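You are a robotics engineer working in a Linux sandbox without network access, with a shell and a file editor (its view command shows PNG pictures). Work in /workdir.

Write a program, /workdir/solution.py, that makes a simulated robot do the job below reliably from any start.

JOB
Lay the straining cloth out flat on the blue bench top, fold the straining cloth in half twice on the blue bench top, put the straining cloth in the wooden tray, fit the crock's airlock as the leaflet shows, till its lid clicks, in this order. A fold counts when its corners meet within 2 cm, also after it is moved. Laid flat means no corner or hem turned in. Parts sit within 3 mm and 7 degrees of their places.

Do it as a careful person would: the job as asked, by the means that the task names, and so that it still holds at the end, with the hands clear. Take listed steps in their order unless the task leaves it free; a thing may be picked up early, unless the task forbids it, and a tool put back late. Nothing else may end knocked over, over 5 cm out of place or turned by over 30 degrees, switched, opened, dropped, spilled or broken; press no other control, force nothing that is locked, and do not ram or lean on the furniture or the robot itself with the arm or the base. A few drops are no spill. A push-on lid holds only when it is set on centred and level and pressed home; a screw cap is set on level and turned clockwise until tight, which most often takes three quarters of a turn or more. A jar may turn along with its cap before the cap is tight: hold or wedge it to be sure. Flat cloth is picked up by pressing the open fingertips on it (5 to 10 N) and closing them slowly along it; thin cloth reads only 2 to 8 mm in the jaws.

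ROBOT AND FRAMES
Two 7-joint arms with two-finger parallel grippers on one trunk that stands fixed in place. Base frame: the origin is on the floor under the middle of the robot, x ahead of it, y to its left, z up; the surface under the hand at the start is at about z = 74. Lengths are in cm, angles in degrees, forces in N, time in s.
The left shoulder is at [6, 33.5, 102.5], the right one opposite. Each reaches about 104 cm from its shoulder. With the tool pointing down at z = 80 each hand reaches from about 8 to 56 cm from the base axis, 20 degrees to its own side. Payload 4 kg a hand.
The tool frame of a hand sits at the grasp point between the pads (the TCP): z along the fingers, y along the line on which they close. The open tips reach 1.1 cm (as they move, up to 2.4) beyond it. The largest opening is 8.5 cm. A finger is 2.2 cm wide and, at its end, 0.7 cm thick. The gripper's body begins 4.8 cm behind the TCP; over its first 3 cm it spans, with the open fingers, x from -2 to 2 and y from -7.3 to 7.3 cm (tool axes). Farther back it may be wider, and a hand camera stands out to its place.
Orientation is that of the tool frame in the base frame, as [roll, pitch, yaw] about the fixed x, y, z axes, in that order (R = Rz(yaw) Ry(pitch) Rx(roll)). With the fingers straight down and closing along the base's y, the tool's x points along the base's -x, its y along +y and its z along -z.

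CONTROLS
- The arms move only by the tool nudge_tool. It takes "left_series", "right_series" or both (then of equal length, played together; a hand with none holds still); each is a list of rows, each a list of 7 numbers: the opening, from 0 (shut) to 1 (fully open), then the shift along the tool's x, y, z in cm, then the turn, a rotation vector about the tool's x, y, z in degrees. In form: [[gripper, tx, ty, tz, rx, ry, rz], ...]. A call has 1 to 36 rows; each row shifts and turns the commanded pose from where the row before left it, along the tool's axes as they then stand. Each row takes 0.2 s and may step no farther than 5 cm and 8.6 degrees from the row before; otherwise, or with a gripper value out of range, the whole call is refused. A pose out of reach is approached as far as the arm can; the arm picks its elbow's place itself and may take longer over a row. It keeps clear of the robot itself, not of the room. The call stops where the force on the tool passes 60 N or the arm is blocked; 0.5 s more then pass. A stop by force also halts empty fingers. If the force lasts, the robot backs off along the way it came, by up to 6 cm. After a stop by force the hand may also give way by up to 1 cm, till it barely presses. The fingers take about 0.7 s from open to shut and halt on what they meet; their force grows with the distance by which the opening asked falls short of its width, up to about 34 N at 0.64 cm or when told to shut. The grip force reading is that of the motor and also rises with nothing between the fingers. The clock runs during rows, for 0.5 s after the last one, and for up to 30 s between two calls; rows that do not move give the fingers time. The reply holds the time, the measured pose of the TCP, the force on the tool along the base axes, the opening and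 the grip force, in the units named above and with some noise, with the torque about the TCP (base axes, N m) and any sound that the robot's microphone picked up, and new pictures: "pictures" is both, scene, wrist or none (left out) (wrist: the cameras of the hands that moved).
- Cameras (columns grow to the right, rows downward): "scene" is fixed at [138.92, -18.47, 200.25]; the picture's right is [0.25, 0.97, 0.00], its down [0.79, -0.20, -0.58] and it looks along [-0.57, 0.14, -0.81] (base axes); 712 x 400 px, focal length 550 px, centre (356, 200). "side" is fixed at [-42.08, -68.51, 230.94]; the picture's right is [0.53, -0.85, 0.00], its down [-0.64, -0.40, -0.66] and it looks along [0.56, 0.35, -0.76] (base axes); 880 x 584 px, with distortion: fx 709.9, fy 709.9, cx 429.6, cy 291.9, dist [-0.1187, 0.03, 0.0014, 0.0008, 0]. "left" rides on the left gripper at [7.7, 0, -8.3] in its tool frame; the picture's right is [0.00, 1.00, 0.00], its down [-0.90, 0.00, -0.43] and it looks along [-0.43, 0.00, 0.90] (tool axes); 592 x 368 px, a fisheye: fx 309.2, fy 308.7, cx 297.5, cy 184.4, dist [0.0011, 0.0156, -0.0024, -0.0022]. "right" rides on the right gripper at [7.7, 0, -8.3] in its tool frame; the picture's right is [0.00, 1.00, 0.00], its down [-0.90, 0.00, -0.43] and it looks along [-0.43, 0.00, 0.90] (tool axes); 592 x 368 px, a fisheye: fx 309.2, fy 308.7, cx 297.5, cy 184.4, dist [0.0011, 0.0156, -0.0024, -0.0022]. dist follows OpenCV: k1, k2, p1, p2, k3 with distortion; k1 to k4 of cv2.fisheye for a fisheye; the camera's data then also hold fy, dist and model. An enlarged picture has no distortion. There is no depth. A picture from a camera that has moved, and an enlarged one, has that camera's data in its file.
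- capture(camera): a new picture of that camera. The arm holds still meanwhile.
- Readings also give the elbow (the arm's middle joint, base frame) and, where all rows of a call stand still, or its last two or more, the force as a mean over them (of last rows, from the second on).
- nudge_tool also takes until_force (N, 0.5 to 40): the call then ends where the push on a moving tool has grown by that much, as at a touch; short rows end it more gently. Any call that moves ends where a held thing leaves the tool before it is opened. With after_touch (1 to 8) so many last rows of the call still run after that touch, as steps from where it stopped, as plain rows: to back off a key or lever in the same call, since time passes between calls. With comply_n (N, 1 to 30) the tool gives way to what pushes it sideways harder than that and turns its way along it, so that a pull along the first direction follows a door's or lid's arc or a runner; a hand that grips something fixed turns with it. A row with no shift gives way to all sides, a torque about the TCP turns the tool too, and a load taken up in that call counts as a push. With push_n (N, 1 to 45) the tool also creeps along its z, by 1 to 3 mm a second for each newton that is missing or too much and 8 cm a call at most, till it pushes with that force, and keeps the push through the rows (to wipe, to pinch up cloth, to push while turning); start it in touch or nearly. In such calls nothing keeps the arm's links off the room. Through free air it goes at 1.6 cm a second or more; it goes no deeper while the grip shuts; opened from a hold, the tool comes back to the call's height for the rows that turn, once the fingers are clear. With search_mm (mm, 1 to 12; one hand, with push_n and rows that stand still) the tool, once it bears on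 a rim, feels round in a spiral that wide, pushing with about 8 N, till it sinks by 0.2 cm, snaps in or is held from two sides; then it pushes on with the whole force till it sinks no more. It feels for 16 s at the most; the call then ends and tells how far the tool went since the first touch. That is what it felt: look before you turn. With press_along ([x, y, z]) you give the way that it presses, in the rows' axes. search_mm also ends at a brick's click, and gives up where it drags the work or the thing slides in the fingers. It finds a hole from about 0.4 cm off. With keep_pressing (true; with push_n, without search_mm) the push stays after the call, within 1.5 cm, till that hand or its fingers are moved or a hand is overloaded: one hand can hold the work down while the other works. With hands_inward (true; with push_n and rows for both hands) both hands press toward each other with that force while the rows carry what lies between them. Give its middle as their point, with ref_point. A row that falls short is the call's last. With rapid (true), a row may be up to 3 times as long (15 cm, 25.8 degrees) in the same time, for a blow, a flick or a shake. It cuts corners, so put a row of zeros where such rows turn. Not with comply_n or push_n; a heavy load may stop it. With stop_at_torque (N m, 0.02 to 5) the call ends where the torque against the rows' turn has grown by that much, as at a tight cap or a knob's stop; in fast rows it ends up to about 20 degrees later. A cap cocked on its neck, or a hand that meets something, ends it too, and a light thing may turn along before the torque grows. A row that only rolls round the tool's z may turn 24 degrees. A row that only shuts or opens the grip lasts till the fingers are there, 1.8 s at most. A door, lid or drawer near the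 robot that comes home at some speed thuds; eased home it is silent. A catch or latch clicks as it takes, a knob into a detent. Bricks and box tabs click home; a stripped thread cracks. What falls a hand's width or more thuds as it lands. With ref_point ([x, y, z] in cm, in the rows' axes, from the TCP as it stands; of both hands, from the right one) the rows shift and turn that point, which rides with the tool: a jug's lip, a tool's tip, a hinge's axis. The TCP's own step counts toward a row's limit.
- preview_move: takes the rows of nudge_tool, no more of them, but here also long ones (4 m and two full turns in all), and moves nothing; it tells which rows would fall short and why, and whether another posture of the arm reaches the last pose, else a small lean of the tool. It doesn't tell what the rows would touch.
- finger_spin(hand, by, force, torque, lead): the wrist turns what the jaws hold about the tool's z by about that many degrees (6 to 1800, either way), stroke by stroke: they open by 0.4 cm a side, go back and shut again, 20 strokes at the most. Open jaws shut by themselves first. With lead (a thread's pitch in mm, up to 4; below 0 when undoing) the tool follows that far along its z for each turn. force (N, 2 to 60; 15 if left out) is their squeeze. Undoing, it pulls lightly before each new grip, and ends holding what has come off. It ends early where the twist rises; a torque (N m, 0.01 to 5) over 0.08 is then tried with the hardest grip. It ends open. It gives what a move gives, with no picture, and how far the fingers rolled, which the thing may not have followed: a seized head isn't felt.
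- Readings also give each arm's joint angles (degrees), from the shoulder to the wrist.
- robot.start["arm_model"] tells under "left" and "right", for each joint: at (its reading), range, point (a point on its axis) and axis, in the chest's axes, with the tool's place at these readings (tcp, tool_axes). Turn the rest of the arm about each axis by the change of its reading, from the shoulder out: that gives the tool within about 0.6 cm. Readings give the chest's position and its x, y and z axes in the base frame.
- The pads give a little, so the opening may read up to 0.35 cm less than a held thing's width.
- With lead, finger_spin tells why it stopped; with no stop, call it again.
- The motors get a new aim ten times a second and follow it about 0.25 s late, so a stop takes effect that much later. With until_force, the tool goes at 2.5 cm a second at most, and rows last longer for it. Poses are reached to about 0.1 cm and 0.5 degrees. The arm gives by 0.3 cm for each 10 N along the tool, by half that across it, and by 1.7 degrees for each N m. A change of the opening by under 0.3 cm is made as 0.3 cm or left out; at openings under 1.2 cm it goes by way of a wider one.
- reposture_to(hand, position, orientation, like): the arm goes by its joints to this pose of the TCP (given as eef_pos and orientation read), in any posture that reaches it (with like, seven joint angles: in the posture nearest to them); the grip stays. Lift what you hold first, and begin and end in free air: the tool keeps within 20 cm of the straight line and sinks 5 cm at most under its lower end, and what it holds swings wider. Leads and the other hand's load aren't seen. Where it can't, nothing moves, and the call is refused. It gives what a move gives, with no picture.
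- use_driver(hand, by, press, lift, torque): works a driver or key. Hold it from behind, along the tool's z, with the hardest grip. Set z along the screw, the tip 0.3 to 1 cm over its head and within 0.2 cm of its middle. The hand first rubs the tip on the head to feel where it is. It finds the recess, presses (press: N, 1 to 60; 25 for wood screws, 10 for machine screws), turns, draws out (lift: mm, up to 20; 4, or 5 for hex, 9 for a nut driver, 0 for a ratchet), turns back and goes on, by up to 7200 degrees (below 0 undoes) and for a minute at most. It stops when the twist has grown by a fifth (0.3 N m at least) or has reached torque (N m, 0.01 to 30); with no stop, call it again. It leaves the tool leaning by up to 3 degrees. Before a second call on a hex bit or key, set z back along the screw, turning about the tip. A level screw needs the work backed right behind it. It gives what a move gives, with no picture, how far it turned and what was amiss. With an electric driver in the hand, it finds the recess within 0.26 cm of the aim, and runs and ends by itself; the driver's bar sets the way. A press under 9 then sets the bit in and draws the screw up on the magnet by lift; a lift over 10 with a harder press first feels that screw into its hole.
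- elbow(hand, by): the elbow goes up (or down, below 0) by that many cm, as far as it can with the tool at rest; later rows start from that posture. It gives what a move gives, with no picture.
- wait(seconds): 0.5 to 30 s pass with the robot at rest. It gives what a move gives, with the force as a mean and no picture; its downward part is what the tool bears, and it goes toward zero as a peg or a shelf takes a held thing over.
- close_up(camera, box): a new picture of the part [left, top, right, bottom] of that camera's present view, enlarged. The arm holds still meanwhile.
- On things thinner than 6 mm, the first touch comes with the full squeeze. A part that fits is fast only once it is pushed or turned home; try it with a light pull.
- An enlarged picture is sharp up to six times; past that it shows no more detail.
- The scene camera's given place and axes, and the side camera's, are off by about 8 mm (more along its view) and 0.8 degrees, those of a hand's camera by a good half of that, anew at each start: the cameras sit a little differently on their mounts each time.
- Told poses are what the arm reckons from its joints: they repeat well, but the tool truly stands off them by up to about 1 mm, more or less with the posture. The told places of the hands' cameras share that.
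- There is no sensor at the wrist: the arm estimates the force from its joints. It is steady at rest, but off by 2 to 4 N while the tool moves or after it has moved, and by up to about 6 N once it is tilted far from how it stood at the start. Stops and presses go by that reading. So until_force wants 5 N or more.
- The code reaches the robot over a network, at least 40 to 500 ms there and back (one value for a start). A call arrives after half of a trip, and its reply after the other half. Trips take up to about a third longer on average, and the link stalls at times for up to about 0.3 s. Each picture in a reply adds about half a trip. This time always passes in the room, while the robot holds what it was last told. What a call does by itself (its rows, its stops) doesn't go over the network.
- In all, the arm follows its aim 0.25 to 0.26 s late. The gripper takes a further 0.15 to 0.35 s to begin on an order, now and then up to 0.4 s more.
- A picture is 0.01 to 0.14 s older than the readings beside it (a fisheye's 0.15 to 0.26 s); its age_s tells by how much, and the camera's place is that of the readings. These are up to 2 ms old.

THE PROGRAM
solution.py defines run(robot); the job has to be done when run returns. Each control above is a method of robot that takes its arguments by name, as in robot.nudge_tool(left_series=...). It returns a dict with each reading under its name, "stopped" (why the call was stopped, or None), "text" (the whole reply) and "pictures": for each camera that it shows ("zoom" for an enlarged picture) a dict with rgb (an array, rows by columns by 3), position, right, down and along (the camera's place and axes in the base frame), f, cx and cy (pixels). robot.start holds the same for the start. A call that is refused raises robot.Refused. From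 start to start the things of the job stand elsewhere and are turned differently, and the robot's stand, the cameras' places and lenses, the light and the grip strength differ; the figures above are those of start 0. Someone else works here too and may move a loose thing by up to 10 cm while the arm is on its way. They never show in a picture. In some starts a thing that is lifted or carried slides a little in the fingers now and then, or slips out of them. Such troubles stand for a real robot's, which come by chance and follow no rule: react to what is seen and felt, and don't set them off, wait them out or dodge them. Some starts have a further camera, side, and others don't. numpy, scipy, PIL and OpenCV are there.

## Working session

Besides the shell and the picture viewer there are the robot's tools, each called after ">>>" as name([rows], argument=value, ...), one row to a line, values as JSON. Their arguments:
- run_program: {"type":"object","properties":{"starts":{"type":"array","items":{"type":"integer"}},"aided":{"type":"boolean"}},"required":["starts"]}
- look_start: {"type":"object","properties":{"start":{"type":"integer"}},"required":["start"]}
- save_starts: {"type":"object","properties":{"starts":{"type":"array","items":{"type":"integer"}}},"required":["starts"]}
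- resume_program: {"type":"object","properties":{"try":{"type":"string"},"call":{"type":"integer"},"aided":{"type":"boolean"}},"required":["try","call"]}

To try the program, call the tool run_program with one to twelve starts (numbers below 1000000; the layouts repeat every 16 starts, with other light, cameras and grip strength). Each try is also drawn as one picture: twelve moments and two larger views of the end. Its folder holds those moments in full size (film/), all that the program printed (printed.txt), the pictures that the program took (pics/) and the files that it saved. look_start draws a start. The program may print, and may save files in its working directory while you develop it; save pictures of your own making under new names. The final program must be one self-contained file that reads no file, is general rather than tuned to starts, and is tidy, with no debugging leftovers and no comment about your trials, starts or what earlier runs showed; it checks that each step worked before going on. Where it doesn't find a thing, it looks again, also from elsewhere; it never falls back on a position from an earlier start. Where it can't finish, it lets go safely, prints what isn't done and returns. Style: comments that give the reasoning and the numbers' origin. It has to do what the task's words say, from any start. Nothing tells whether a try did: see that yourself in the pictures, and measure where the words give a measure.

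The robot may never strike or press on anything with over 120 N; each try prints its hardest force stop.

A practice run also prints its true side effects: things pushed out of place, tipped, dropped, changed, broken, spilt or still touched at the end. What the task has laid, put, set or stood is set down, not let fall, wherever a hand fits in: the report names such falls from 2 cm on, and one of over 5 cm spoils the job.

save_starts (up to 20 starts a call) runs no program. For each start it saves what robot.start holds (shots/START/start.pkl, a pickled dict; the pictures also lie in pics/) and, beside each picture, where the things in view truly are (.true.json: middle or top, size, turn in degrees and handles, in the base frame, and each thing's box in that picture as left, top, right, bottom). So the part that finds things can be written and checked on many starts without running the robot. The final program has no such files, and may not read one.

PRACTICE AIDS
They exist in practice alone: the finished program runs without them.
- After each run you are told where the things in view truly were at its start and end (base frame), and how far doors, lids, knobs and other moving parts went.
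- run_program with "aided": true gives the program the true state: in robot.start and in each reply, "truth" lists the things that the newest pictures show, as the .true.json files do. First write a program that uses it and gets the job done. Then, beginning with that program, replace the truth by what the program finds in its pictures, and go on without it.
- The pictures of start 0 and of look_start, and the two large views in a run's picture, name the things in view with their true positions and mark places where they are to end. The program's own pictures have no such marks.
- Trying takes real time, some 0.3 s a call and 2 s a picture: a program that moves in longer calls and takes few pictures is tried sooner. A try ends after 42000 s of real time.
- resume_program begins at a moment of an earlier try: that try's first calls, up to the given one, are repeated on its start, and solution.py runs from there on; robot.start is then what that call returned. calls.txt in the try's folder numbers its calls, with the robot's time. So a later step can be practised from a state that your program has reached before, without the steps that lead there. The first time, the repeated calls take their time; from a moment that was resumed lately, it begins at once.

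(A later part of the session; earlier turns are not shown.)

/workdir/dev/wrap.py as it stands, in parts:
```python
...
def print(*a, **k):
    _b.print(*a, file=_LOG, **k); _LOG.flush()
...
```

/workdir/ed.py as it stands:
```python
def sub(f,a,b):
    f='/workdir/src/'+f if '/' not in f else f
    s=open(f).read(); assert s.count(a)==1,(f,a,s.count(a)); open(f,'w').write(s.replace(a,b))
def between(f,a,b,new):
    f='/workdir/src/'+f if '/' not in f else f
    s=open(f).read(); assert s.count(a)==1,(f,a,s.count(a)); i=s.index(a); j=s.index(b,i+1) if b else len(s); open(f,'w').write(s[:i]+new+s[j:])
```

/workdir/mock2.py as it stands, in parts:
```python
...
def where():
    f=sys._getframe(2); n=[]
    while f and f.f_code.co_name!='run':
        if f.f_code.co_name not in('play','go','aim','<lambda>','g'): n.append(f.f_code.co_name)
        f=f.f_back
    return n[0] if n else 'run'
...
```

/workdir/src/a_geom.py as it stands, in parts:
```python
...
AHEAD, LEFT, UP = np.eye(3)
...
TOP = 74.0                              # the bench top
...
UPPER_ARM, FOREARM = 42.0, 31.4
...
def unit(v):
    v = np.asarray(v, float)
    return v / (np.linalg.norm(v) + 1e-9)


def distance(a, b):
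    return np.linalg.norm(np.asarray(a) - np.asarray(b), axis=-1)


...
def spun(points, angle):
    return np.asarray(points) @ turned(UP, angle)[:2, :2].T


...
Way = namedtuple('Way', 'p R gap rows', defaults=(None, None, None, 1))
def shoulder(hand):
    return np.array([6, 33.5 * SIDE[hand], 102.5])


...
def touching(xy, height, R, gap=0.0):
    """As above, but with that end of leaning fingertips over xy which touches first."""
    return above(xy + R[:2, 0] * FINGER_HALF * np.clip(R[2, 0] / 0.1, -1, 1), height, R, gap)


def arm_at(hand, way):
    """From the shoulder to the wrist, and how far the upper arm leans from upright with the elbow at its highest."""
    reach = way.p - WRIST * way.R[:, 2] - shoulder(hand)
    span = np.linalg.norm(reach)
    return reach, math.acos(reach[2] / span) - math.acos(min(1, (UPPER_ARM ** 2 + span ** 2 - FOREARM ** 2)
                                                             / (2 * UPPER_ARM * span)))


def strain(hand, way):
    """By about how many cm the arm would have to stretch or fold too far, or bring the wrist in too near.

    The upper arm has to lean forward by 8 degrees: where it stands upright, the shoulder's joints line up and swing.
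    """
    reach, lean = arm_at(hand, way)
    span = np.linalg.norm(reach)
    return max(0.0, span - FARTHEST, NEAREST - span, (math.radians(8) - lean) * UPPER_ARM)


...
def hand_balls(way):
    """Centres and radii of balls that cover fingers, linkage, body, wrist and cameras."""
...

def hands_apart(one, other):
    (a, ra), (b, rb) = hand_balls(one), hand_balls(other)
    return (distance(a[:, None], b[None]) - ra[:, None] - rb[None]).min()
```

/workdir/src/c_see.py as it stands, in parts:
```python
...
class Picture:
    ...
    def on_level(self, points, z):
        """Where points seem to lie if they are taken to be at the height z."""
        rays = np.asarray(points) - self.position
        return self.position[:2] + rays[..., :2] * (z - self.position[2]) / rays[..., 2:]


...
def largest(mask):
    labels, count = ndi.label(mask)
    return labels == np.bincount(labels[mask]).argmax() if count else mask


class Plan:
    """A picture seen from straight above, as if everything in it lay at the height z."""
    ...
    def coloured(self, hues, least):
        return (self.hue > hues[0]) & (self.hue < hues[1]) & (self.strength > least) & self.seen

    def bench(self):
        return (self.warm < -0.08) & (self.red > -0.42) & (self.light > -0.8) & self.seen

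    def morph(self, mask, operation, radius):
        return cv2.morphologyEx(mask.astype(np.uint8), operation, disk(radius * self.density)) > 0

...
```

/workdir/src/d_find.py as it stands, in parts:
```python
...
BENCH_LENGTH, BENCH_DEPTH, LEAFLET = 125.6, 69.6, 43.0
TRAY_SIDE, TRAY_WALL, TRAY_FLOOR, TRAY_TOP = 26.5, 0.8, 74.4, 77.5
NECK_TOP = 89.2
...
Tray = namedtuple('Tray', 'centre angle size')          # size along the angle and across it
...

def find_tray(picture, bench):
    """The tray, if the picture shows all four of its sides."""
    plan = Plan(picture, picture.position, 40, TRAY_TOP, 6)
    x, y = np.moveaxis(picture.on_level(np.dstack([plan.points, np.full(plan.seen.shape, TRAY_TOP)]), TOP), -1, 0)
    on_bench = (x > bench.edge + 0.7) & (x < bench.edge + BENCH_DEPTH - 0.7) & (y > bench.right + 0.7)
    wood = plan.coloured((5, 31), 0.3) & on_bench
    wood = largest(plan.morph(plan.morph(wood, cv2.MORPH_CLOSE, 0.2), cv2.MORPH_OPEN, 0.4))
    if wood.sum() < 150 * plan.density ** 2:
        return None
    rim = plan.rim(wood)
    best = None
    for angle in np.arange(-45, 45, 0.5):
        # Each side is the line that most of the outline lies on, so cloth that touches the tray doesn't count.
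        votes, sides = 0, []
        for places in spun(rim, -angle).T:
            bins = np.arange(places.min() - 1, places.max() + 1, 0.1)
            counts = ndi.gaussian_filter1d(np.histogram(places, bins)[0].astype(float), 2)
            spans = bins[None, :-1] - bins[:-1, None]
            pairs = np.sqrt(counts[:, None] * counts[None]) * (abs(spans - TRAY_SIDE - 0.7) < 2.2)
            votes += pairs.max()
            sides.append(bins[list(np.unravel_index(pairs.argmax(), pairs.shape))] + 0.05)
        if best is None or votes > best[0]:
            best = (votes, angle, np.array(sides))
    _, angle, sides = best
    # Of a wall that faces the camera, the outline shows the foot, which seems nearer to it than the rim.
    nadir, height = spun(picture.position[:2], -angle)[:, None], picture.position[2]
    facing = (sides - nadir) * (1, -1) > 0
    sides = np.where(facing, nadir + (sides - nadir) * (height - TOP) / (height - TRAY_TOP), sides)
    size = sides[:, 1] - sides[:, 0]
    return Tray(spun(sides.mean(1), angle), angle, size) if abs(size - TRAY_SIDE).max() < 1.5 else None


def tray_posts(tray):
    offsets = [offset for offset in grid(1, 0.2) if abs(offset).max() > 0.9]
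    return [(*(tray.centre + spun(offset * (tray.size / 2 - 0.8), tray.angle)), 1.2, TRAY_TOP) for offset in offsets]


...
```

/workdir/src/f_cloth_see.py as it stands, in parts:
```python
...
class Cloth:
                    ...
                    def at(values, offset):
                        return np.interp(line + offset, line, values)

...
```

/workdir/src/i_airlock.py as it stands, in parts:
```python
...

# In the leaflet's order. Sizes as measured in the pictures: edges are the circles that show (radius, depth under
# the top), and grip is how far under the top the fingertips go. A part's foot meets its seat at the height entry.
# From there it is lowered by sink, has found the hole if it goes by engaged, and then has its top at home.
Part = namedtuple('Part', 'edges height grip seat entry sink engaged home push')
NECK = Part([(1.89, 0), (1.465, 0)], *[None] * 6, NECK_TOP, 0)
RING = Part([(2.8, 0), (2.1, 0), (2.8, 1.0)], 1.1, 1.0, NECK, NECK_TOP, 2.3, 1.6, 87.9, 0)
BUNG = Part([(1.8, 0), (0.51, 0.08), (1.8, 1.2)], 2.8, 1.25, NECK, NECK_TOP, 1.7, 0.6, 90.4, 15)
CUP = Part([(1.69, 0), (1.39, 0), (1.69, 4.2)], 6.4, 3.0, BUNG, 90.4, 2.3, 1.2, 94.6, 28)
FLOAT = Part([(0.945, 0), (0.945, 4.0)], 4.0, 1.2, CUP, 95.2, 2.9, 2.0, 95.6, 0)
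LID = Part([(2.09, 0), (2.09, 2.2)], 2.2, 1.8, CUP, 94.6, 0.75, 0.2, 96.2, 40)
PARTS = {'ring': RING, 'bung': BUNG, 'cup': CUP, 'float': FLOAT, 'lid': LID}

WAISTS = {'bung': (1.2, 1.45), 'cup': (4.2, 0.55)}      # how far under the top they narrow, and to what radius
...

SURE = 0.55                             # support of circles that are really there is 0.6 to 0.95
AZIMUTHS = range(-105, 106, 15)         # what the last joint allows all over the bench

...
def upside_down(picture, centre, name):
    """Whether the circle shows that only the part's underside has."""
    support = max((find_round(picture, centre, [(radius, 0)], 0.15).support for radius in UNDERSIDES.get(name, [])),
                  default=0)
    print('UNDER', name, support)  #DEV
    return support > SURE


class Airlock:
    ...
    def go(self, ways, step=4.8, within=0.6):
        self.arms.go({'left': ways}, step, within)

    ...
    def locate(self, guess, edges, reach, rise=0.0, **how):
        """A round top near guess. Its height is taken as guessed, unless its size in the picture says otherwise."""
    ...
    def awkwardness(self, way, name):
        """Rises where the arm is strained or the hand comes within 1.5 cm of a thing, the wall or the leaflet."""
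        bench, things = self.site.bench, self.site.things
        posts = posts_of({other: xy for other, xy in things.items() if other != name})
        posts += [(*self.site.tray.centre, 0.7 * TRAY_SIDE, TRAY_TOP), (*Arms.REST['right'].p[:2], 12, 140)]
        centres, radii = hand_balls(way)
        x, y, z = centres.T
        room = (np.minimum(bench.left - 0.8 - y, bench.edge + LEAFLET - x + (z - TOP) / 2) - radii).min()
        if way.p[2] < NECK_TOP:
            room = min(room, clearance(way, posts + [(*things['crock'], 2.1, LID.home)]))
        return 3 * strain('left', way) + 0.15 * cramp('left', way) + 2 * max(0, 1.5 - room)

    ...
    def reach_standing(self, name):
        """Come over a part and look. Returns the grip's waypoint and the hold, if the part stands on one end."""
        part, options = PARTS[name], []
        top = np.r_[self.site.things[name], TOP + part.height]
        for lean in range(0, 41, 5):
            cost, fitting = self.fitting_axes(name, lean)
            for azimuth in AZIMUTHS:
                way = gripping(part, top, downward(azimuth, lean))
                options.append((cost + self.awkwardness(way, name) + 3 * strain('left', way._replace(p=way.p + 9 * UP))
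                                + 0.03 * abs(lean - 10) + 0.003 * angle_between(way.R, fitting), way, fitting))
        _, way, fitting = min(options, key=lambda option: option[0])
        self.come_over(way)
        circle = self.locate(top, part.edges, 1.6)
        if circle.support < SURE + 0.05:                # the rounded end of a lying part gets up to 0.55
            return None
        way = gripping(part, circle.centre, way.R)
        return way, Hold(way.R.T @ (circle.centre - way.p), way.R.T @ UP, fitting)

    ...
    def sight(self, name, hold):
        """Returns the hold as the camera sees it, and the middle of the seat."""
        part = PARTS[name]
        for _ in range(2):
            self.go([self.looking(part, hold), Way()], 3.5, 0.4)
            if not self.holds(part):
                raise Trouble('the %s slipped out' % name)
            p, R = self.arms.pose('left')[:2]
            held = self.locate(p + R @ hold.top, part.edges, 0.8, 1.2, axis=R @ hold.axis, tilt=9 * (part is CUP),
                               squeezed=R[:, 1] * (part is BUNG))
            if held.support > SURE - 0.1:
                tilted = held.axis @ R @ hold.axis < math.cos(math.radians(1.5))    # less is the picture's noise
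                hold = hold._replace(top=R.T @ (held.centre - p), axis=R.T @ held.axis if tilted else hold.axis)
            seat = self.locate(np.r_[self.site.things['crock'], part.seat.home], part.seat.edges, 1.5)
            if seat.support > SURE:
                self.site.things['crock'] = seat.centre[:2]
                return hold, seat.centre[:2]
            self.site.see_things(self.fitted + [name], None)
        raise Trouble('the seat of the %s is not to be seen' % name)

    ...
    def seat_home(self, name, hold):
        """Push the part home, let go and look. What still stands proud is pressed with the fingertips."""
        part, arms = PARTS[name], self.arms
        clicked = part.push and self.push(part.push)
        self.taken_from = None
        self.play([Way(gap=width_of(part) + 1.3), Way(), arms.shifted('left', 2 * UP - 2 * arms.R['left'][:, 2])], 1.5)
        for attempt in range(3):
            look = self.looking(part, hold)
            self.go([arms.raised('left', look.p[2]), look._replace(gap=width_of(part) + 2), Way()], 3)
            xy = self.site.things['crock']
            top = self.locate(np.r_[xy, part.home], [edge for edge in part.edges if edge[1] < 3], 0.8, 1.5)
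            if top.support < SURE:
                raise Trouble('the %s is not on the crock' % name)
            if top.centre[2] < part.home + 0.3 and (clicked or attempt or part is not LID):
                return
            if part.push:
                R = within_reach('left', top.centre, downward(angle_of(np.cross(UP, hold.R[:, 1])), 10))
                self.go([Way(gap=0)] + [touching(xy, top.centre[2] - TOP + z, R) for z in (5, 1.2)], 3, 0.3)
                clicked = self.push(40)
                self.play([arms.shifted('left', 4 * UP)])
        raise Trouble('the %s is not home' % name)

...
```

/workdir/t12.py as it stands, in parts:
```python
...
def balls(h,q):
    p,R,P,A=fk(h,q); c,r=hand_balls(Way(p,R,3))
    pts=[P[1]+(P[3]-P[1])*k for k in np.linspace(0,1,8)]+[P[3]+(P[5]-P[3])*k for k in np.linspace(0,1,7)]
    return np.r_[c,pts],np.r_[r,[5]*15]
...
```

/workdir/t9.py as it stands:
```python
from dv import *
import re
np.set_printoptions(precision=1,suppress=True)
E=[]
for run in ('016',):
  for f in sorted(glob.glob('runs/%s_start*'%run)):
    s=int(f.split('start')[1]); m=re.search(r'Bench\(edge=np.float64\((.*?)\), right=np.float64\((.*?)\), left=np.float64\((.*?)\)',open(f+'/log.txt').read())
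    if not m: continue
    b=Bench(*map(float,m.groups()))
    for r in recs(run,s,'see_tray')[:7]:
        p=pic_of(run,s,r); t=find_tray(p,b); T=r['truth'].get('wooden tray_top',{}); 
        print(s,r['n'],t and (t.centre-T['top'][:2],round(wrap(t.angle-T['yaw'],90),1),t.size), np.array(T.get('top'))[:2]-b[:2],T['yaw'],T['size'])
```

```bash
cd /workdir; cp -r src src_016; cat ed.py; cat > e1.py <<'E'
from ed import *
# ---- geometry: whole arms
sub('a_geom.py','''def strain(hand, way):''','''def elbow_at(hand, way):
    """From the shoulder to the elbow at its highest, and from there to the wrist."""
    reach, lean = arm_at(hand, way)
    upper = UPPER_ARM * (unit(reach * (1, 1, 0)) * math.sin(lean) + UP * math.cos(lean))
    return upper, reach - upper


def strain(hand, way):''')
sub('a_geom.py','''    reach, lean = arm_at(hand, way)
    x, y, z = unit(reach - UPPER_ARM * (unit(reach * (1, 1, 0)) * math.sin(lean) + UP * math.cos(lean))) @ way.R
''','''    x, y, z = unit(elbow_at(hand, way)[1]) @ way.R
''')
between('a_geom.py','def hands_apart(one, other):',None,'''def arm_balls(hand, way):
    """Those of the hand, and more along the arm: 5 cm, and the 1.5 cm by which the robot keeps clear of itself."""
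    (centres, radii), (upper, fore), steps = hand_balls(way), elbow_at(hand, way), np.linspace(0.2, 1, 6)[:, None]
    return np.r_[centres, shoulder(hand) + np.r_[upper * steps, upper + fore * steps[:-1]]], np.r_[radii, [6.5] * 11]


def arms_apart(left, right):
    """Least gap between the arms, each given by its balls."""
    return (distance(left[0][:, None], right[0][None]) - left[1][:, None] - right[1][None]).min()


''')
# ---- tray
sub('d_find.py','TRAY_SIDE, TRAY_WALL, TRAY_FLOOR, TRAY_TOP = 26.5, 0.8, 74.4, 77.5','TRAY_SIDE, TRAY_SHORT_SIDE, TRAY_WALL, TRAY_FLOOR, TRAY_TOP = 26.7, 25.7, 0.8, 74.4, 77.5')
between('d_find.py','def find_tray(picture, bench):','def tray_posts','''def find_tray(picture, bench):
    """The rectangle of the tray's size that most of the wood's outline lies on, if that is two sides or more.

    So neither cloth that touches the tray matters, nor floor and wall, which are brown too, right behind it.
    """
    plan = Plan(picture, picture.position, 40, TRAY_TOP, 6)
    x, y = np.moveaxis(picture.on_level(np.dstack([plan.points, np.full(plan.seen.shape, TRAY_TOP)]), TOP), -1, 0)
    on_bench = (x > bench.edge + 0.7) & (x < bench.edge + BENCH_DEPTH - 0.7) & (y > bench.right + 0.7)
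    wood = plan.coloured((5, 31), 0.3) & on_bench
    wood = largest(plan.morph(plan.morph(wood, cv2.MORPH_CLOSE, 0.2), cv2.MORPH_OPEN, 0.4))
    if wood.sum() < 150 * plan.density ** 2:
        return None
    rim, middle = plan.rim(wood), plan.points[wood].mean(0)
    rim = rim[plan.at(plan.morph(on_bench & plan.seen, cv2.MORPH_ERODE, 0.5), rim) > 0.5] - middle
    nadir, height = picture.position[:2] - middle, picture.position[2]
    line, shifts, best = np.arange(-25, 25, 0.1), np.arange(-5, 5, 0.05), (0, None)
    for angle in np.arange(-45, 45, 0.5):
        counts = [ndi.gaussian_filter1d(np.histogram(places, np.r_[line, 25])[0] * 5.0 / plan.density, 2)
                  for places in spun(rim, -angle).T]    # at a peak, the cm of outline on that line
        for size in np.array([(TRAY_SIDE, TRAY_SHORT_SIDE), (TRAY_SHORT_SIDE, TRAY_SIDE)]):
            votes = []
            for count, span, under in zip(counts, size, spun(nadir, -angle)):
                sides = shifts[:, None] + (-span / 2, span / 2) - under
                # Of a wall that faces the camera, the outline shows the foot, which seems nearer to it than the rim.
                sides *= np.where(sides * (1, -1) > 0, (height - TRAY_TOP) / (height - TOP), 1)
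                votes.append(np.interp(under + sides, line + 0.05, count).sum(1))
            votes = np.array(votes)
            if votes.max(1).sum() > best[0] and votes.max(1).min() > 12:
                best = (votes.max(1).sum(), Tray(middle + spun(shifts[votes.argmax(1)], angle), angle, size))
    print('TRAYVOTES', round(float(best[0])))  #DEV
    return best[1] if best[0] > 35 else None


''')
E
python3 e1.py; ./r.sh t9.py | paste - - | sed 's/np.float64//g; s/array//g' | cut -c1-130
```

```text
def sub(f,a,b):
    f='/workdir/src/'+f if '/' not in f else f
    s=open(f).read(); assert s.count(a)==1,(f,a,s.count(a)); open(f,'w').write(s.replace(a,b))
def between(f,a,b,new):
    f='/workdir/src/'+f if '/' not in f else f
    s=open(f).read(); assert s.count(a)==1,(f,a,s.count(a)); i=s.index(a); j=s.index(b,i+1) if b else len(s); open(f,'w').write(s[:i]+new+s[j:])
TRAYVOTES 86	16 10 (([ 0.3, -0.1]), (-0.5), ([26.7, 25.7])) [28. 36.] -82.0 [24.4, 25.4]
TRAYVOTES 47	16 17 (([-0.3, -0.5]), (0.0), ([25.7, 26.7])) [54.5 12.5] -90.0 [24.4, 25.4]
TRAYVOTES 45	16 238 (([-0.2, -0.4]), (0.0), ([25.7, 26.7])) [54.5 12.5] -90.0 [24.4, 25.4]
TRAYVOTES 46	16 242 (([-0.2, -0.5]), (0.0), ([25.7, 26.7])) [54.5 12.5] -90.0 [24.4, 25.4]
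TRAYVOTES 78	16 249 (([ 0.4, -0. ]), (-0.5), ([26.7, 25.7])) [29.1 35.4] -82.0 [24.4, 25.4]
TRAYVOTES 96	17 10 (([0.3, 0.1]), (-0.5), ([26.7, 25.7])) [24.8 26.9] -85.0 [24.4, 25.4]
TRAYVOTES 45	17 17 (([-0.4, -0.3]), (0.5), ([25.7, 26.7])) [54.6 12.4] -90.0 [24.4, 25.4]
TRAYVOTES 47	17 247 (([-0.4, -0.3]), (0.0), ([25.7, 26.7])) [54.6 12.4] -90.0 [24.4, 25.4]
TRAYVOTES 68	17 254 (([0.3, 0.2]), (-0.5), ([26.7, 25.7])) [25.8 26.3] -85.0 [24.4, 25.4]
TRAYVOTES 85	18 10 (([0.4, 0. ]), (0.0), ([26.7, 25.7])) [23.1 23.6] -63.0 [24.4, 25.4]
TRAYVOTES 44	18 17 (([-0.3, -0.5]), (0.5), ([25.7, 26.7])) [54.6 12.6] -90.0 [24.4, 25.4]
TRAYVOTES 45	18 150 (([-0.2, -0.5]), (0.0), ([25.7, 26.7])) [54.6 12.6] -90.0 [24.4, 25.4]
TRAYVOTES 39	18 152 (([ 0.1, -0.5]), (0.0), ([25.7, 26.7])) [54.6 12.6] -90.0 [24.4, 25.4]
TRAYVOTES 0	18 154 None [54.6 12.6] -90.0 [24.4, 25.4]
TRAYVOTES 44	18 158 (([-0.2, -0.4]), (0.5), ([25.7, 26.7])) [54.6 12.6] -90.0 [24.4, 25.4]
TRAYVOTES 39	18 160 (([ 0. , -0.4]), (0.5), ([25.7, 26.7])) [54.6 12.6] -90.0 [24.4, 25.4]
TRAYVOTES 96	22 10 (([-0.3,  0.1]), (0.0), ([26.7, 25.7])) [26.9 32.2] -84.0 [24.4, 25.4]
TRAYVOTES 44	22 17 (([-0.9, -0.5]), (-0.5), ([25.7, 26.7])) [55.3 12.4] -90.0 [24.4, 25.4]
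TRAYVOTES 47	22 166 (([-0.9, -0.4]), (0.0), ([25.7, 26.7])) [55.3 12.4] -90.0 [24.4, 25.4]
TRAYVOTES 96	22 173 (([-0.5,  0.1]), (0.0), ([26.7, 25.7])) [36.3 51. ] -91.0 [24.4, 25.4]
TRAYVOTES 96	22 195 (([-0.4,  0. ]), (0.0), ([26.7, 25.7])) [36.3 51. ] -91.0 [24.4, 25.4]
TRAYVOTES 95	22 198 (([-0.5,  0. ]), (0.0), ([26.7, 25.7])) [36.3 51. ] -91.0 [24.4, 25.4]
TRAYVOTES 95	22 205 (([-0.3,  0.1]), (0.5), ([26.7, 25.7])) [27.1 32. ] -84.0 [24.4, 25.4]
TRAYVOTES 75	23 10 (([0.3, 0.3]), (-0.5), ([26.7, 25.7])) [28.1 26.4] -63.0 [24.4, 25.4]
TRAYVOTES 46	23 17 (([-0.3, -0. ]), (0.0), ([25.7, 26.7])) [54.6 12.6] -90.0 [24.4, 25.4]
TRAYVOTES 41	23 19 (([-0.2, -0.2]), (-0.5), ([25.7, 26.7])) [54.6 12.6] -90.0 [24.4, 25.4]
TRAYVOTES 0	23 21 None [54.6 12.6] -90.0 [24.4, 25.4]
TRAYVOTES 42	23 25 (([0.4, 0.5]), (-0.5), ([26.7, 25.7])) [54.6 12.6] -90.0 [24.4, 25.4]
TRAYVOTES 41	23 27 (([-0.2, -0.2]), (-0.5), ([25.7, 26.7])) [54.6 12.6] -90.0 [24.4, 25.4]
TRAYVOTES 0	23 29 None [54.6 12.6] -90.0 [24.4, 25.4]
TRAYVOTES 90	25 10 (([0.3, 0.3]), (0.0), ([26.7, 25.7])) [26.9 21.3] -71.0 [24.4, 25.4]
TRAYVOTES 46	25 17 (([-0.3, -0. ]), (0.0), ([25.7, 26.7])) [54.6 12.5] -90.0 [24.4, 25.4]
TRAYVOTES 46	25 266 (([-0.2, -0.1]), (0.0), ([25.7, 26.7])) [54.6 12.5] -90.0 [24.4, 25.4]
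TRAYVOTES 77	25 273 (([0.3, 0.3]), (-0.5), ([26.7, 25.7])) [28.4 21.3] -71.0 [24.4, 25.4]
TRAYVOTES 93	27 10 (([0. , 0.1]), (0.5), ([26.7, 25.7])) [20.8 34.3] -102.0 [24.4, 25.4]
TRAYVOTES 44	27 17 (([-0.5, -0.3]), (-0.5), ([25.7, 26.7])) [54.6 12.2] -90.0 [24.4, 25.4]
TRAYVOTES 45	27 235 (([-0.6, -0.4]), (0.0), ([25.7, 26.7])) [54.6 12.2] -90.0 [24.4, 25.4]
TRAYVOTES 41	27 237 (([-0.5, -0.1]), (0.0), ([25.7, 26.7])) [54.6 12.2] -90.0 [24.4, 25.4]
TRAYVOTES 0	27 239 None [54.6 12.2] -90.0 [24.4, 25.4]
TRAYVOTES 97	28 10 (([0.1, 0.2]), (0.0), ([26.7, 25.7])) [31.6 29.5] -89.0 [24.4, 25.4]
TRAYVOTES 45	28 17 (([0.1, 0.2]), (0.0), ([26.7, 25.7])) [54.9 12.6] -90.0 [24.4, 25.4]
TRAYVOTES 42	28 19 (([-0.4, -0.4]), (0.0), ([25.7, 26.7])) [54.9 12.6] -90.0 [24.4, 25.4]
TRAYVOTES 0	28 21 None [54.9 12.6] -90.0 [24.4, 25.4]
TRAYVOTES 46	28 25 (([-0.3, -0.3]), (0.0), ([25.7, 26.7])) [54.9 12.6] -90.0 [24.4, 25.4]
TRAYVOTES 44	28 27 (([-0.4, -0.3]), (0.0), ([25.7, 26.7])) [54.9 12.6] -90.0 [24.4, 25.4]
TRAYVOTES 0	28 29 None [54.9 12.6] -90.0 [24.4, 25.4]
TRAYVOTES 93	29 10 (([0.3, 0.2]), (0.0), ([26.7, 25.7])) [30.1 27.1] -105.0 [24.4, 25.4]
TRAYVOTES 45	29 17 (([-0.4, -0.2]), (-0.5), ([25.7, 26.7])) [54.6 12.4] -90.0 [24.4, 25.4]
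TRAYVOTES 46	29 211 (([-0.4, -0.2]), (0.0), ([25.7, 26.7])) [54.6 12.4] -90.0 [24.4, 25.4]
TRAYVOTES 46	29 268 (([-0.3, -0.3]), (0.0), ([25.7, 26.7])) [54.6 12.4] -90.0 [24.4, 25.4]
TRAYVOTES 74	29 275 (([0.2, 0.2]), (-0.5), ([26.7, 25.7])) [30.8 26.6] -104.0 [24.4, 25.4]
TRAYVOTES 92	31 10 (([-0.,  0.]), (0.0), ([26.7, 25.7])) [26.1 28.7] -110.0 [24.4, 25.4]
TRAYVOTES 46	31 17 (([-0.5, -0.5]), (0.0), ([25.7, 26.7])) [54.8 12.5] -90.0 [24.4, 25.4]
TRAYVOTES 43	31 166 (([0.1, 0.2]), (0.0), ([26.7, 25.7])) [55.5 12.1] -91.0 [24.4, 25.4]
TRAYVOTES 40	31 168 (([-0.4, -0.4]), (0.0), ([25.7, 26.7])) [55.5 12.1] -91.0 [24.4, 25.4]
TRAYVOTES 0	31 170 None [55.5 12.1] -91.0 [24.4, 25.4]
TRAYVOTES 43	31 174 (([-0.6, -0.4]), (0.0), ([25.7, 26.7])) [55.5 12.1] -91.0 [24.4, 25.4]
TRAYVOTES 40	31 176 (([-0.3, -0.4]), (0.0), ([25.7, 26.7])) [55.5 12.1] -91.0 [24.4, 25.4]
```

```bash
cd /workdir; cat > e2.py <<'E'
from ed import *
between('i_airlock.py',"# In the leaflet's order.","PARTS = {",'''# In the leaflet's order. Sizes as measured in the pictures: edges are the circles that show (radius, depth under
# the top), and with less support than sure they are something else's. grip is how far under the top the fingertips
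# go. A part's foot meets its seat at the height entry. From there it is lowered by sink, has found the hole if it
# goes by engaged, and is pushed until its top is at home. Fingertips that press it are straddle apart.
Part = namedtuple('Part', 'edges sure height grip seat entry sink engaged home push straddle')
NECK = Part([(1.89, 0), (1.465, 0)], 0.6, *[None] * 6, NECK_TOP, 0, None)
RING = Part([(2.8, 0), (2.1, 0), (2.8, 1.0)], 0.56, 1.1, 1.0, NECK, NECK_TOP, 2.3, 1.6, 87.9, 0, None)
BUNG = Part([(1.8, 0), (0.51, 0.08), (1.8, 1.2)], 0.7, 2.8, 1.25, NECK, NECK_TOP, 1.7, 0.3, 90.4, 30, 1.6)
CUP = Part([(1.69, 0), (1.39, 0), (1.69, 4.2)], 0.58, 6.4, 3.0, BUNG, 90.4, 2.3, 1.2, 94.6, 28, 2.4)
FLOAT = Part([(0.945, 0), (0.945, 4.0)], 0.62, 4.0, 1.2, CUP, 95.2, 2.9, 2.0, 95.6, 0, None)
LID = Part([(2.09, 0), (2.09, 2.2)], 0.6, 2.2, 1.8, CUP, 94.6, 0.75, 0.2, 96.2, 40, 0)
''')
sub('i_airlock.py',"SURE = 0.55                             # support of circles that are really there is 0.6 to 0.95\n","")
sub('i_airlock.py',"    return support > SURE\n","    return support > 0.55\n")
sub('i_airlock.py',"        if circle.support < SURE + 0.05:                # the rounded end of a lying part gets up to 0.55\n","        if circle.support < part.sure:\n")
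sub('i_airlock.py',"""            held = self.locate(p + R @ hold.top, part.edges, 0.8, 1.2, axis=R @ hold.axis, tilt=9 * (part is CUP),
                               squeezed=R[:, 1] * (part is BUNG))
            if held.support > SURE - 0.1:
""","""            edges = np.array(part.edges) * (0.97 if part is BUNG else 1, 1)         # rubber shrinks in the grip
            held = self.locate(p + R @ hold.top, edges, 0.8, 1.2, axis=R @ hold.axis, tilt=9 * (part is CUP),
                               squeezed=R[:, 1] * (part is BUNG))
            if held.support > part.sure - 0.13:         # the fingers hide some of it
""")
sub('i_airlock.py',"            if seat.support > SURE:\n","            if seat.support > part.seat.sure:\n")
sub('i_airlock.py',"            if top.support < SURE:\n","            if top.support < part.sure:\n")
sub('i_airlock.py',"""                self.go([Way(gap=0)] + [touching(xy, top.centre[2] - TOP + z, R) for z in (5, 1.2)], 3, 0.3)
""","""                self.go([touching(top.centre[:2], top.centre[2] - TOP + z, R, part.straddle) for z in (5, 1.2)], 3, 0.3)
""")
sub('i_airlock.py',"np.minimum(bench.left - 0.8 - y,","np.minimum(bench.left + 2 - y,")
E
python3 e2.py; grep -h -B1 ROUND runs/01[56]_start*/log.txt | grep -A1 reach_standing | grep ROUND | python3 -c "
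import sys,re,collections
d=collections.defaultdict(list)
for l in sys.stdin:
    z=re.search(r'guess \[.* ([\d.]+) *\] got',l)[1]; d[z].append(float(re.search(r'\] (\d\.\d\d) ',l)[1]))
for k,v in d.items(): print(k,sorted(v))";  grep -h -B1 ROUND runs/01[56]_start*/log.txt | grep -A1 sight | grep ROUND | python3 -c "
import sys,re,collections
d=collections.defaultdict(list)
for l in sys.stdin:
    n=re.search(r'\[\(.(.*?).,',l); d[(n and n[1],'free' in l)].append(float(re.search(r'\] (\d\.\d\d) ',l)[1]))
for k,v in d.items(): print(k,sorted(v)[:14])"
```

```text
75.1 [0.66, 0.66, 0.67, 0.67, 0.67, 0.68, 0.68, 0.68, 0.68, 0.68, 0.69, 0.7, 0.7, 0.7, 0.7, 0.7, 0.71, 0.71, 0.71, 0.71, 0.72, 0.72, 0.72, 0.73, 0.73]
76.8 [0.34, 0.35, 0.35, 0.4, 0.41, 0.41, 0.82, 0.83, 0.84, 0.84, 0.84, 0.84, 0.84, 0.84, 0.84, 0.84, 0.84, 0.84, 0.84, 0.84, 0.84, 0.85, 0.85, 0.85, 0.85, 0.85, 0.85, 0.85, 0.85, 0.85, 0.85]
80.4 [0.34, 0.36, 0.37, 0.38, 0.48, 0.72, 0.72, 0.73, 0.73, 0.75, 0.75, 0.76, 0.77, 0.78, 0.78, 0.78, 0.78, 0.79, 0.82]
78. [0.52, 0.52, 0.53, 0.73, 0.74, 0.74, 0.76, 0.77, 0.78, 0.78, 0.78, 0.78, 0.78, 0.79, 0.79, 0.79, 0.8, 0.8, 0.82]
76.2 [0.76, 0.77, 0.77, 0.78, 0.78, 0.78, 0.79, 0.79, 0.79, 0.79, 0.79, 0.79, 0.8, 0.8, 0.81, 0.83]
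('green neck ring', True) [0.68, 0.68, 0.69, 0.7, 0.71, 0.71, 0.72, 0.72, 0.73, 0.73, 0.73, 0.73, 0.74, 0.74]
('cider crock', False) [0.68, 0.72, 0.73, 0.74, 0.74, 0.74, 0.75, 0.75, 0.75, 0.75, 0.76, 0.76, 0.76, 0.77]
('rubber bung', True) [0.71, 0.72, 0.73, 0.73, 0.73, 0.74, 0.74, 0.75, 0.75, 0.75, 0.76, 0.76, 0.76, 0.76]
('airlock cup', True) [0.6, 0.62, 0.62, 0.64, 0.64, 0.65, 0.65, 0.66, 0.66, 0.66, 0.66, 0.67, 0.68, 0.68]
('rubber bung', False) [0.71, 0.71, 0.71, 0.72, 0.72, 0.74, 0.74, 0.75, 0.77, 0.87, 0.87, 0.87, 0.87, 0.87]
('yellow float', True) [0.73, 0.73, 0.76, 0.77, 0.77, 0.78, 0.78, 0.79, 0.79, 0.79, 0.8, 0.81, 0.81, 0.82]
('airlock cup', False) [0.64, 0.72, 0.73, 0.75, 0.76, 0.77, 0.77, 0.78, 0.78, 0.79, 0.79, 0.81, 0.82, 0.83]
('red airlock lid', True) [0.66, 0.76, 0.76, 0.77, 0.78, 0.79, 0.79, 0.79, 0.8, 0.8, 0.8, 0.8, 0.8, 0.8]
```

```bash
cd /workdir; for f in runs/016_start*/log.txt; do echo $f $(grep -m1 '^  #1 ' $f | sed -E 's/F\[[^]]*\] g[^ ]* //g' | cut -c1-170); done; python3 - <<'E'
import pickle,glob,numpy as np
for f in sorted(glob.glob('/workdir/shots/*/start.pkl'),key=lambda f:int(f.split('/')[-2])):
    D=pickle.load(open(f,'rb')); print(f.split('/')[-2],*[(np.round(D[h+'_eef_pos']).tolist(),np.round(D[h+'_orientation']).tolist()[2],np.round(D[h+'_joint angles']).astype(int).tolist()) for h in ('left','right')])
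E
```

```text
runs/016_start16/log.txt #1 t3.3 survey | l p[52.0, 24.4, 111.2] J[-10, 21, -6, 74, -23, 87, 96] | r p[52.0, -24.4, 111.2] J[-40, 32, -62, 73, 4, 83, 74]
runs/016_start17/log.txt #1 t3.2 survey | l p[52.0, 24.4, 111.1] J[-39, 31, -60, 73, 2, 83, 75] | r p[52.0, -24.4, 111.2] J[-9, 21, -5, 74, -24, 88, 96]
runs/016_start18/log.txt #1 t3.3 survey | l p[52.0, 24.3, 111.2] J[-38, 30, -58, 73, 1, 83, 76] | r p[52.0, -24.4, 111.1] J[-35, 28, -49, 73, -5, 83, 80]
runs/016_start20/log.txt #1 t3.4 survey | l p[52.0, 24.4, 111.2] J[132, -36, 105, 76, 11, 84, 69] | r p[52.0, -24.4, 111.2] J[-20, 22, -23, 73, -17, 86, 90]
runs/016_start21/log.txt #1 t3.2 survey | l p[52.1, 24.4, 111.2] J[-26, 24, -33, 73, -12, 84, 87] | r p[52.0, -24.5, 111.2] J[2, 21, 12, 74, -30, 90, 101]
runs/016_start22/log.txt #1 t3.3 survey | l p[52.0, 24.3, 111.2] J[-20, 22, -21, 73, -18, 86, 91] | r p[52.1, -24.4, 111.2] J[-19, 22, -21, 73, -18, 86, 91]
runs/016_start23/log.txt #1 t3.3 survey | l p[52.0, 24.4, 111.2] J[-37, 30, -54, 73, -1, 83, 78] | r p[52.1, -24.4, 111.2] J[-10, 21, -6, 74, -24, 87, 96]
runs/016_start25/log.txt #1 t3.2 survey | l p[52.1, 24.3, 111.2] J[-13, 21, -11, 74, -22, 87, 94] | r p[52.0, -24.4, 111.2] J[-23, 23, -27, 74, -15, 85, 89]
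runs/016_start27/log.txt #1 t3.3 survey | l p[52.1, 24.4, 111.2] J[-28, 24, -35, 73, -12, 84, 86] | r p[52.0, -24.4, 111.2] J[-34, 28, -49, 73, -5, 84, 80]
runs/016_start28/log.txt #1 t3.3 survey | l p[52.0, 24.4, 111.2] J[-17, 22, -17, 73, -19, 86, 93] | r p[52.0, -24.4, 111.2] J[-32, 27, -44, 73, -7, 84, 83]
runs/016_start29/log.txt #1 t3.2 survey | l p[52.0, 24.4, 111.2] J[-25, 24, -31, 73, -14, 85, 88] | r p[52.0, -24.4, 111.2] J[-11, 21, -7, 74, -23, 87, 95] | head pan, tilt: [-5.1, 54.1]
runs/016_start31/log.txt #1 t3.3 survey | l p[52.0, 24.3, 111.2] J[-13, 21, -11, 74, -22, 87, 94] | r p[52.0, -24.4, 111.3] J[-31, 26, -42, 73, -9, 84, 83]
0 ([43.0, 17.0, 110.0], -180.0, [0, 14, -30, 83, 7, 85, 150]) ([42.0, -19.0, 108.0], 180.0, [-21, 18, -58, 87, 15, 84, 143])
1 ([46.0, 30.0, 105.0], 180.0, [130, -34, 93, 94, 34, 85, 141]) ([45.0, -9.0, 111.0], 180.0, [20, 21, -18, 70, 6, 90, 144])
2 ([50.0, 21.0, 105.0], -180.0, [-18, 30, -56, 79, 25, 83, 143]) ([43.0, -16.0, 112.0], 180.0, [-3, 17, -38, 78, 10, 89, 146])
3 ([42.0, 19.0, 112.0], -180.0, [-10, 14, -42, 81, 9, 88, 149]) ([51.0, -20.0, 105.0], -180.0, [-16, 31, -56, 77, 26, 85, 142])
4 ([46.0, 29.0, 108.0], -180.0, [-40, 28, -74, 84, 27, 88, 147]) ([43.0, -15.0, 109.0], 180.0, [-4, 18, -42, 82, 12, 85, 143])
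5 ([43.0, 34.0, 109.0], -180.0, [-57, 34, -94, 88, 34, 94, 144]) ([46.0, -7.0, 105.0], -180.0, [22, 24, -18, 76, 7, 81, 140])
6 ([40.0, 23.0, 113.0], -180.0, [-6, 7, -26, 84, 3, 90, 160]) ([44.0, -13.0, 105.0], 180.0, [3, 21, -37, 83, 13, 80, 140])
7 ([49.0, 39.0, 104.0], 180.0, [22, 21, 44, 86, -14, 79, -158]) ([45.0, -11.0, 110.0], -180.0, [9, 21, -31, 74, 11, 87, 141])
8 ([44.0, 13.0, 107.0], -180.0, [6, 20, -32, 81, 11, 82, 142]) ([41.0, -20.0, 110.0], -180.0, [-27, 18, -64, 86, 16, 86, 143])
9 ([44.0, 13.0, 105.0], 180.0, [9, 19, -27, 84, 9, 79, 144]) ([41.0, -20.0, 109.0], 180.0, [-30, 21, -72, 86, 20, 87, 138])
10 ([27.0, 61.0, 111.0], 180.0, [-53, 5, -1, 90, 0, 85, -128]) ([52.0, -17.0, 103.0], -180.0, [-5, 30, -40, 76, 19, 81, 145])
11 ([42.0, 18.0, 109.0], 180.0, [0, 14, -30, 84, 7, 84, 150]) ([40.0, -23.0, 111.0], -180.0, [-43, 26, -90, 88, 26, 92, 134])
12 ([43.0, 17.0, 110.0], -180.0, [-18, 21, -60, 82, 18, 87, 139]) ([43.0, -15.0, 105.0], 180.0, [-5, 20, -42, 87, 13, 78, 142])
13 ([40.0, 22.0, 113.0], 180.0, [-6, 8, -28, 84, 4, 90, 159]) ([44.0, -13.0, 113.0], -180.0, [7, 18, -30, 71, 9, 93, 144])
14 ([42.0, 19.0, 113.0], 180.0, [2, 11, -23, 80, 4, 90, 155]) ([43.0, -15.0, 109.0], 180.0, [4, 17, -29, 80, 8, 85, 147])
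15 ([42.0, 18.0, 107.0], 180.0, [-1, 14, -30, 88, 7, 80, 150]) ([48.0, -25.0, 103.0], 180.0, [-29, 30, -64, 86, 28, 81, 143])
```

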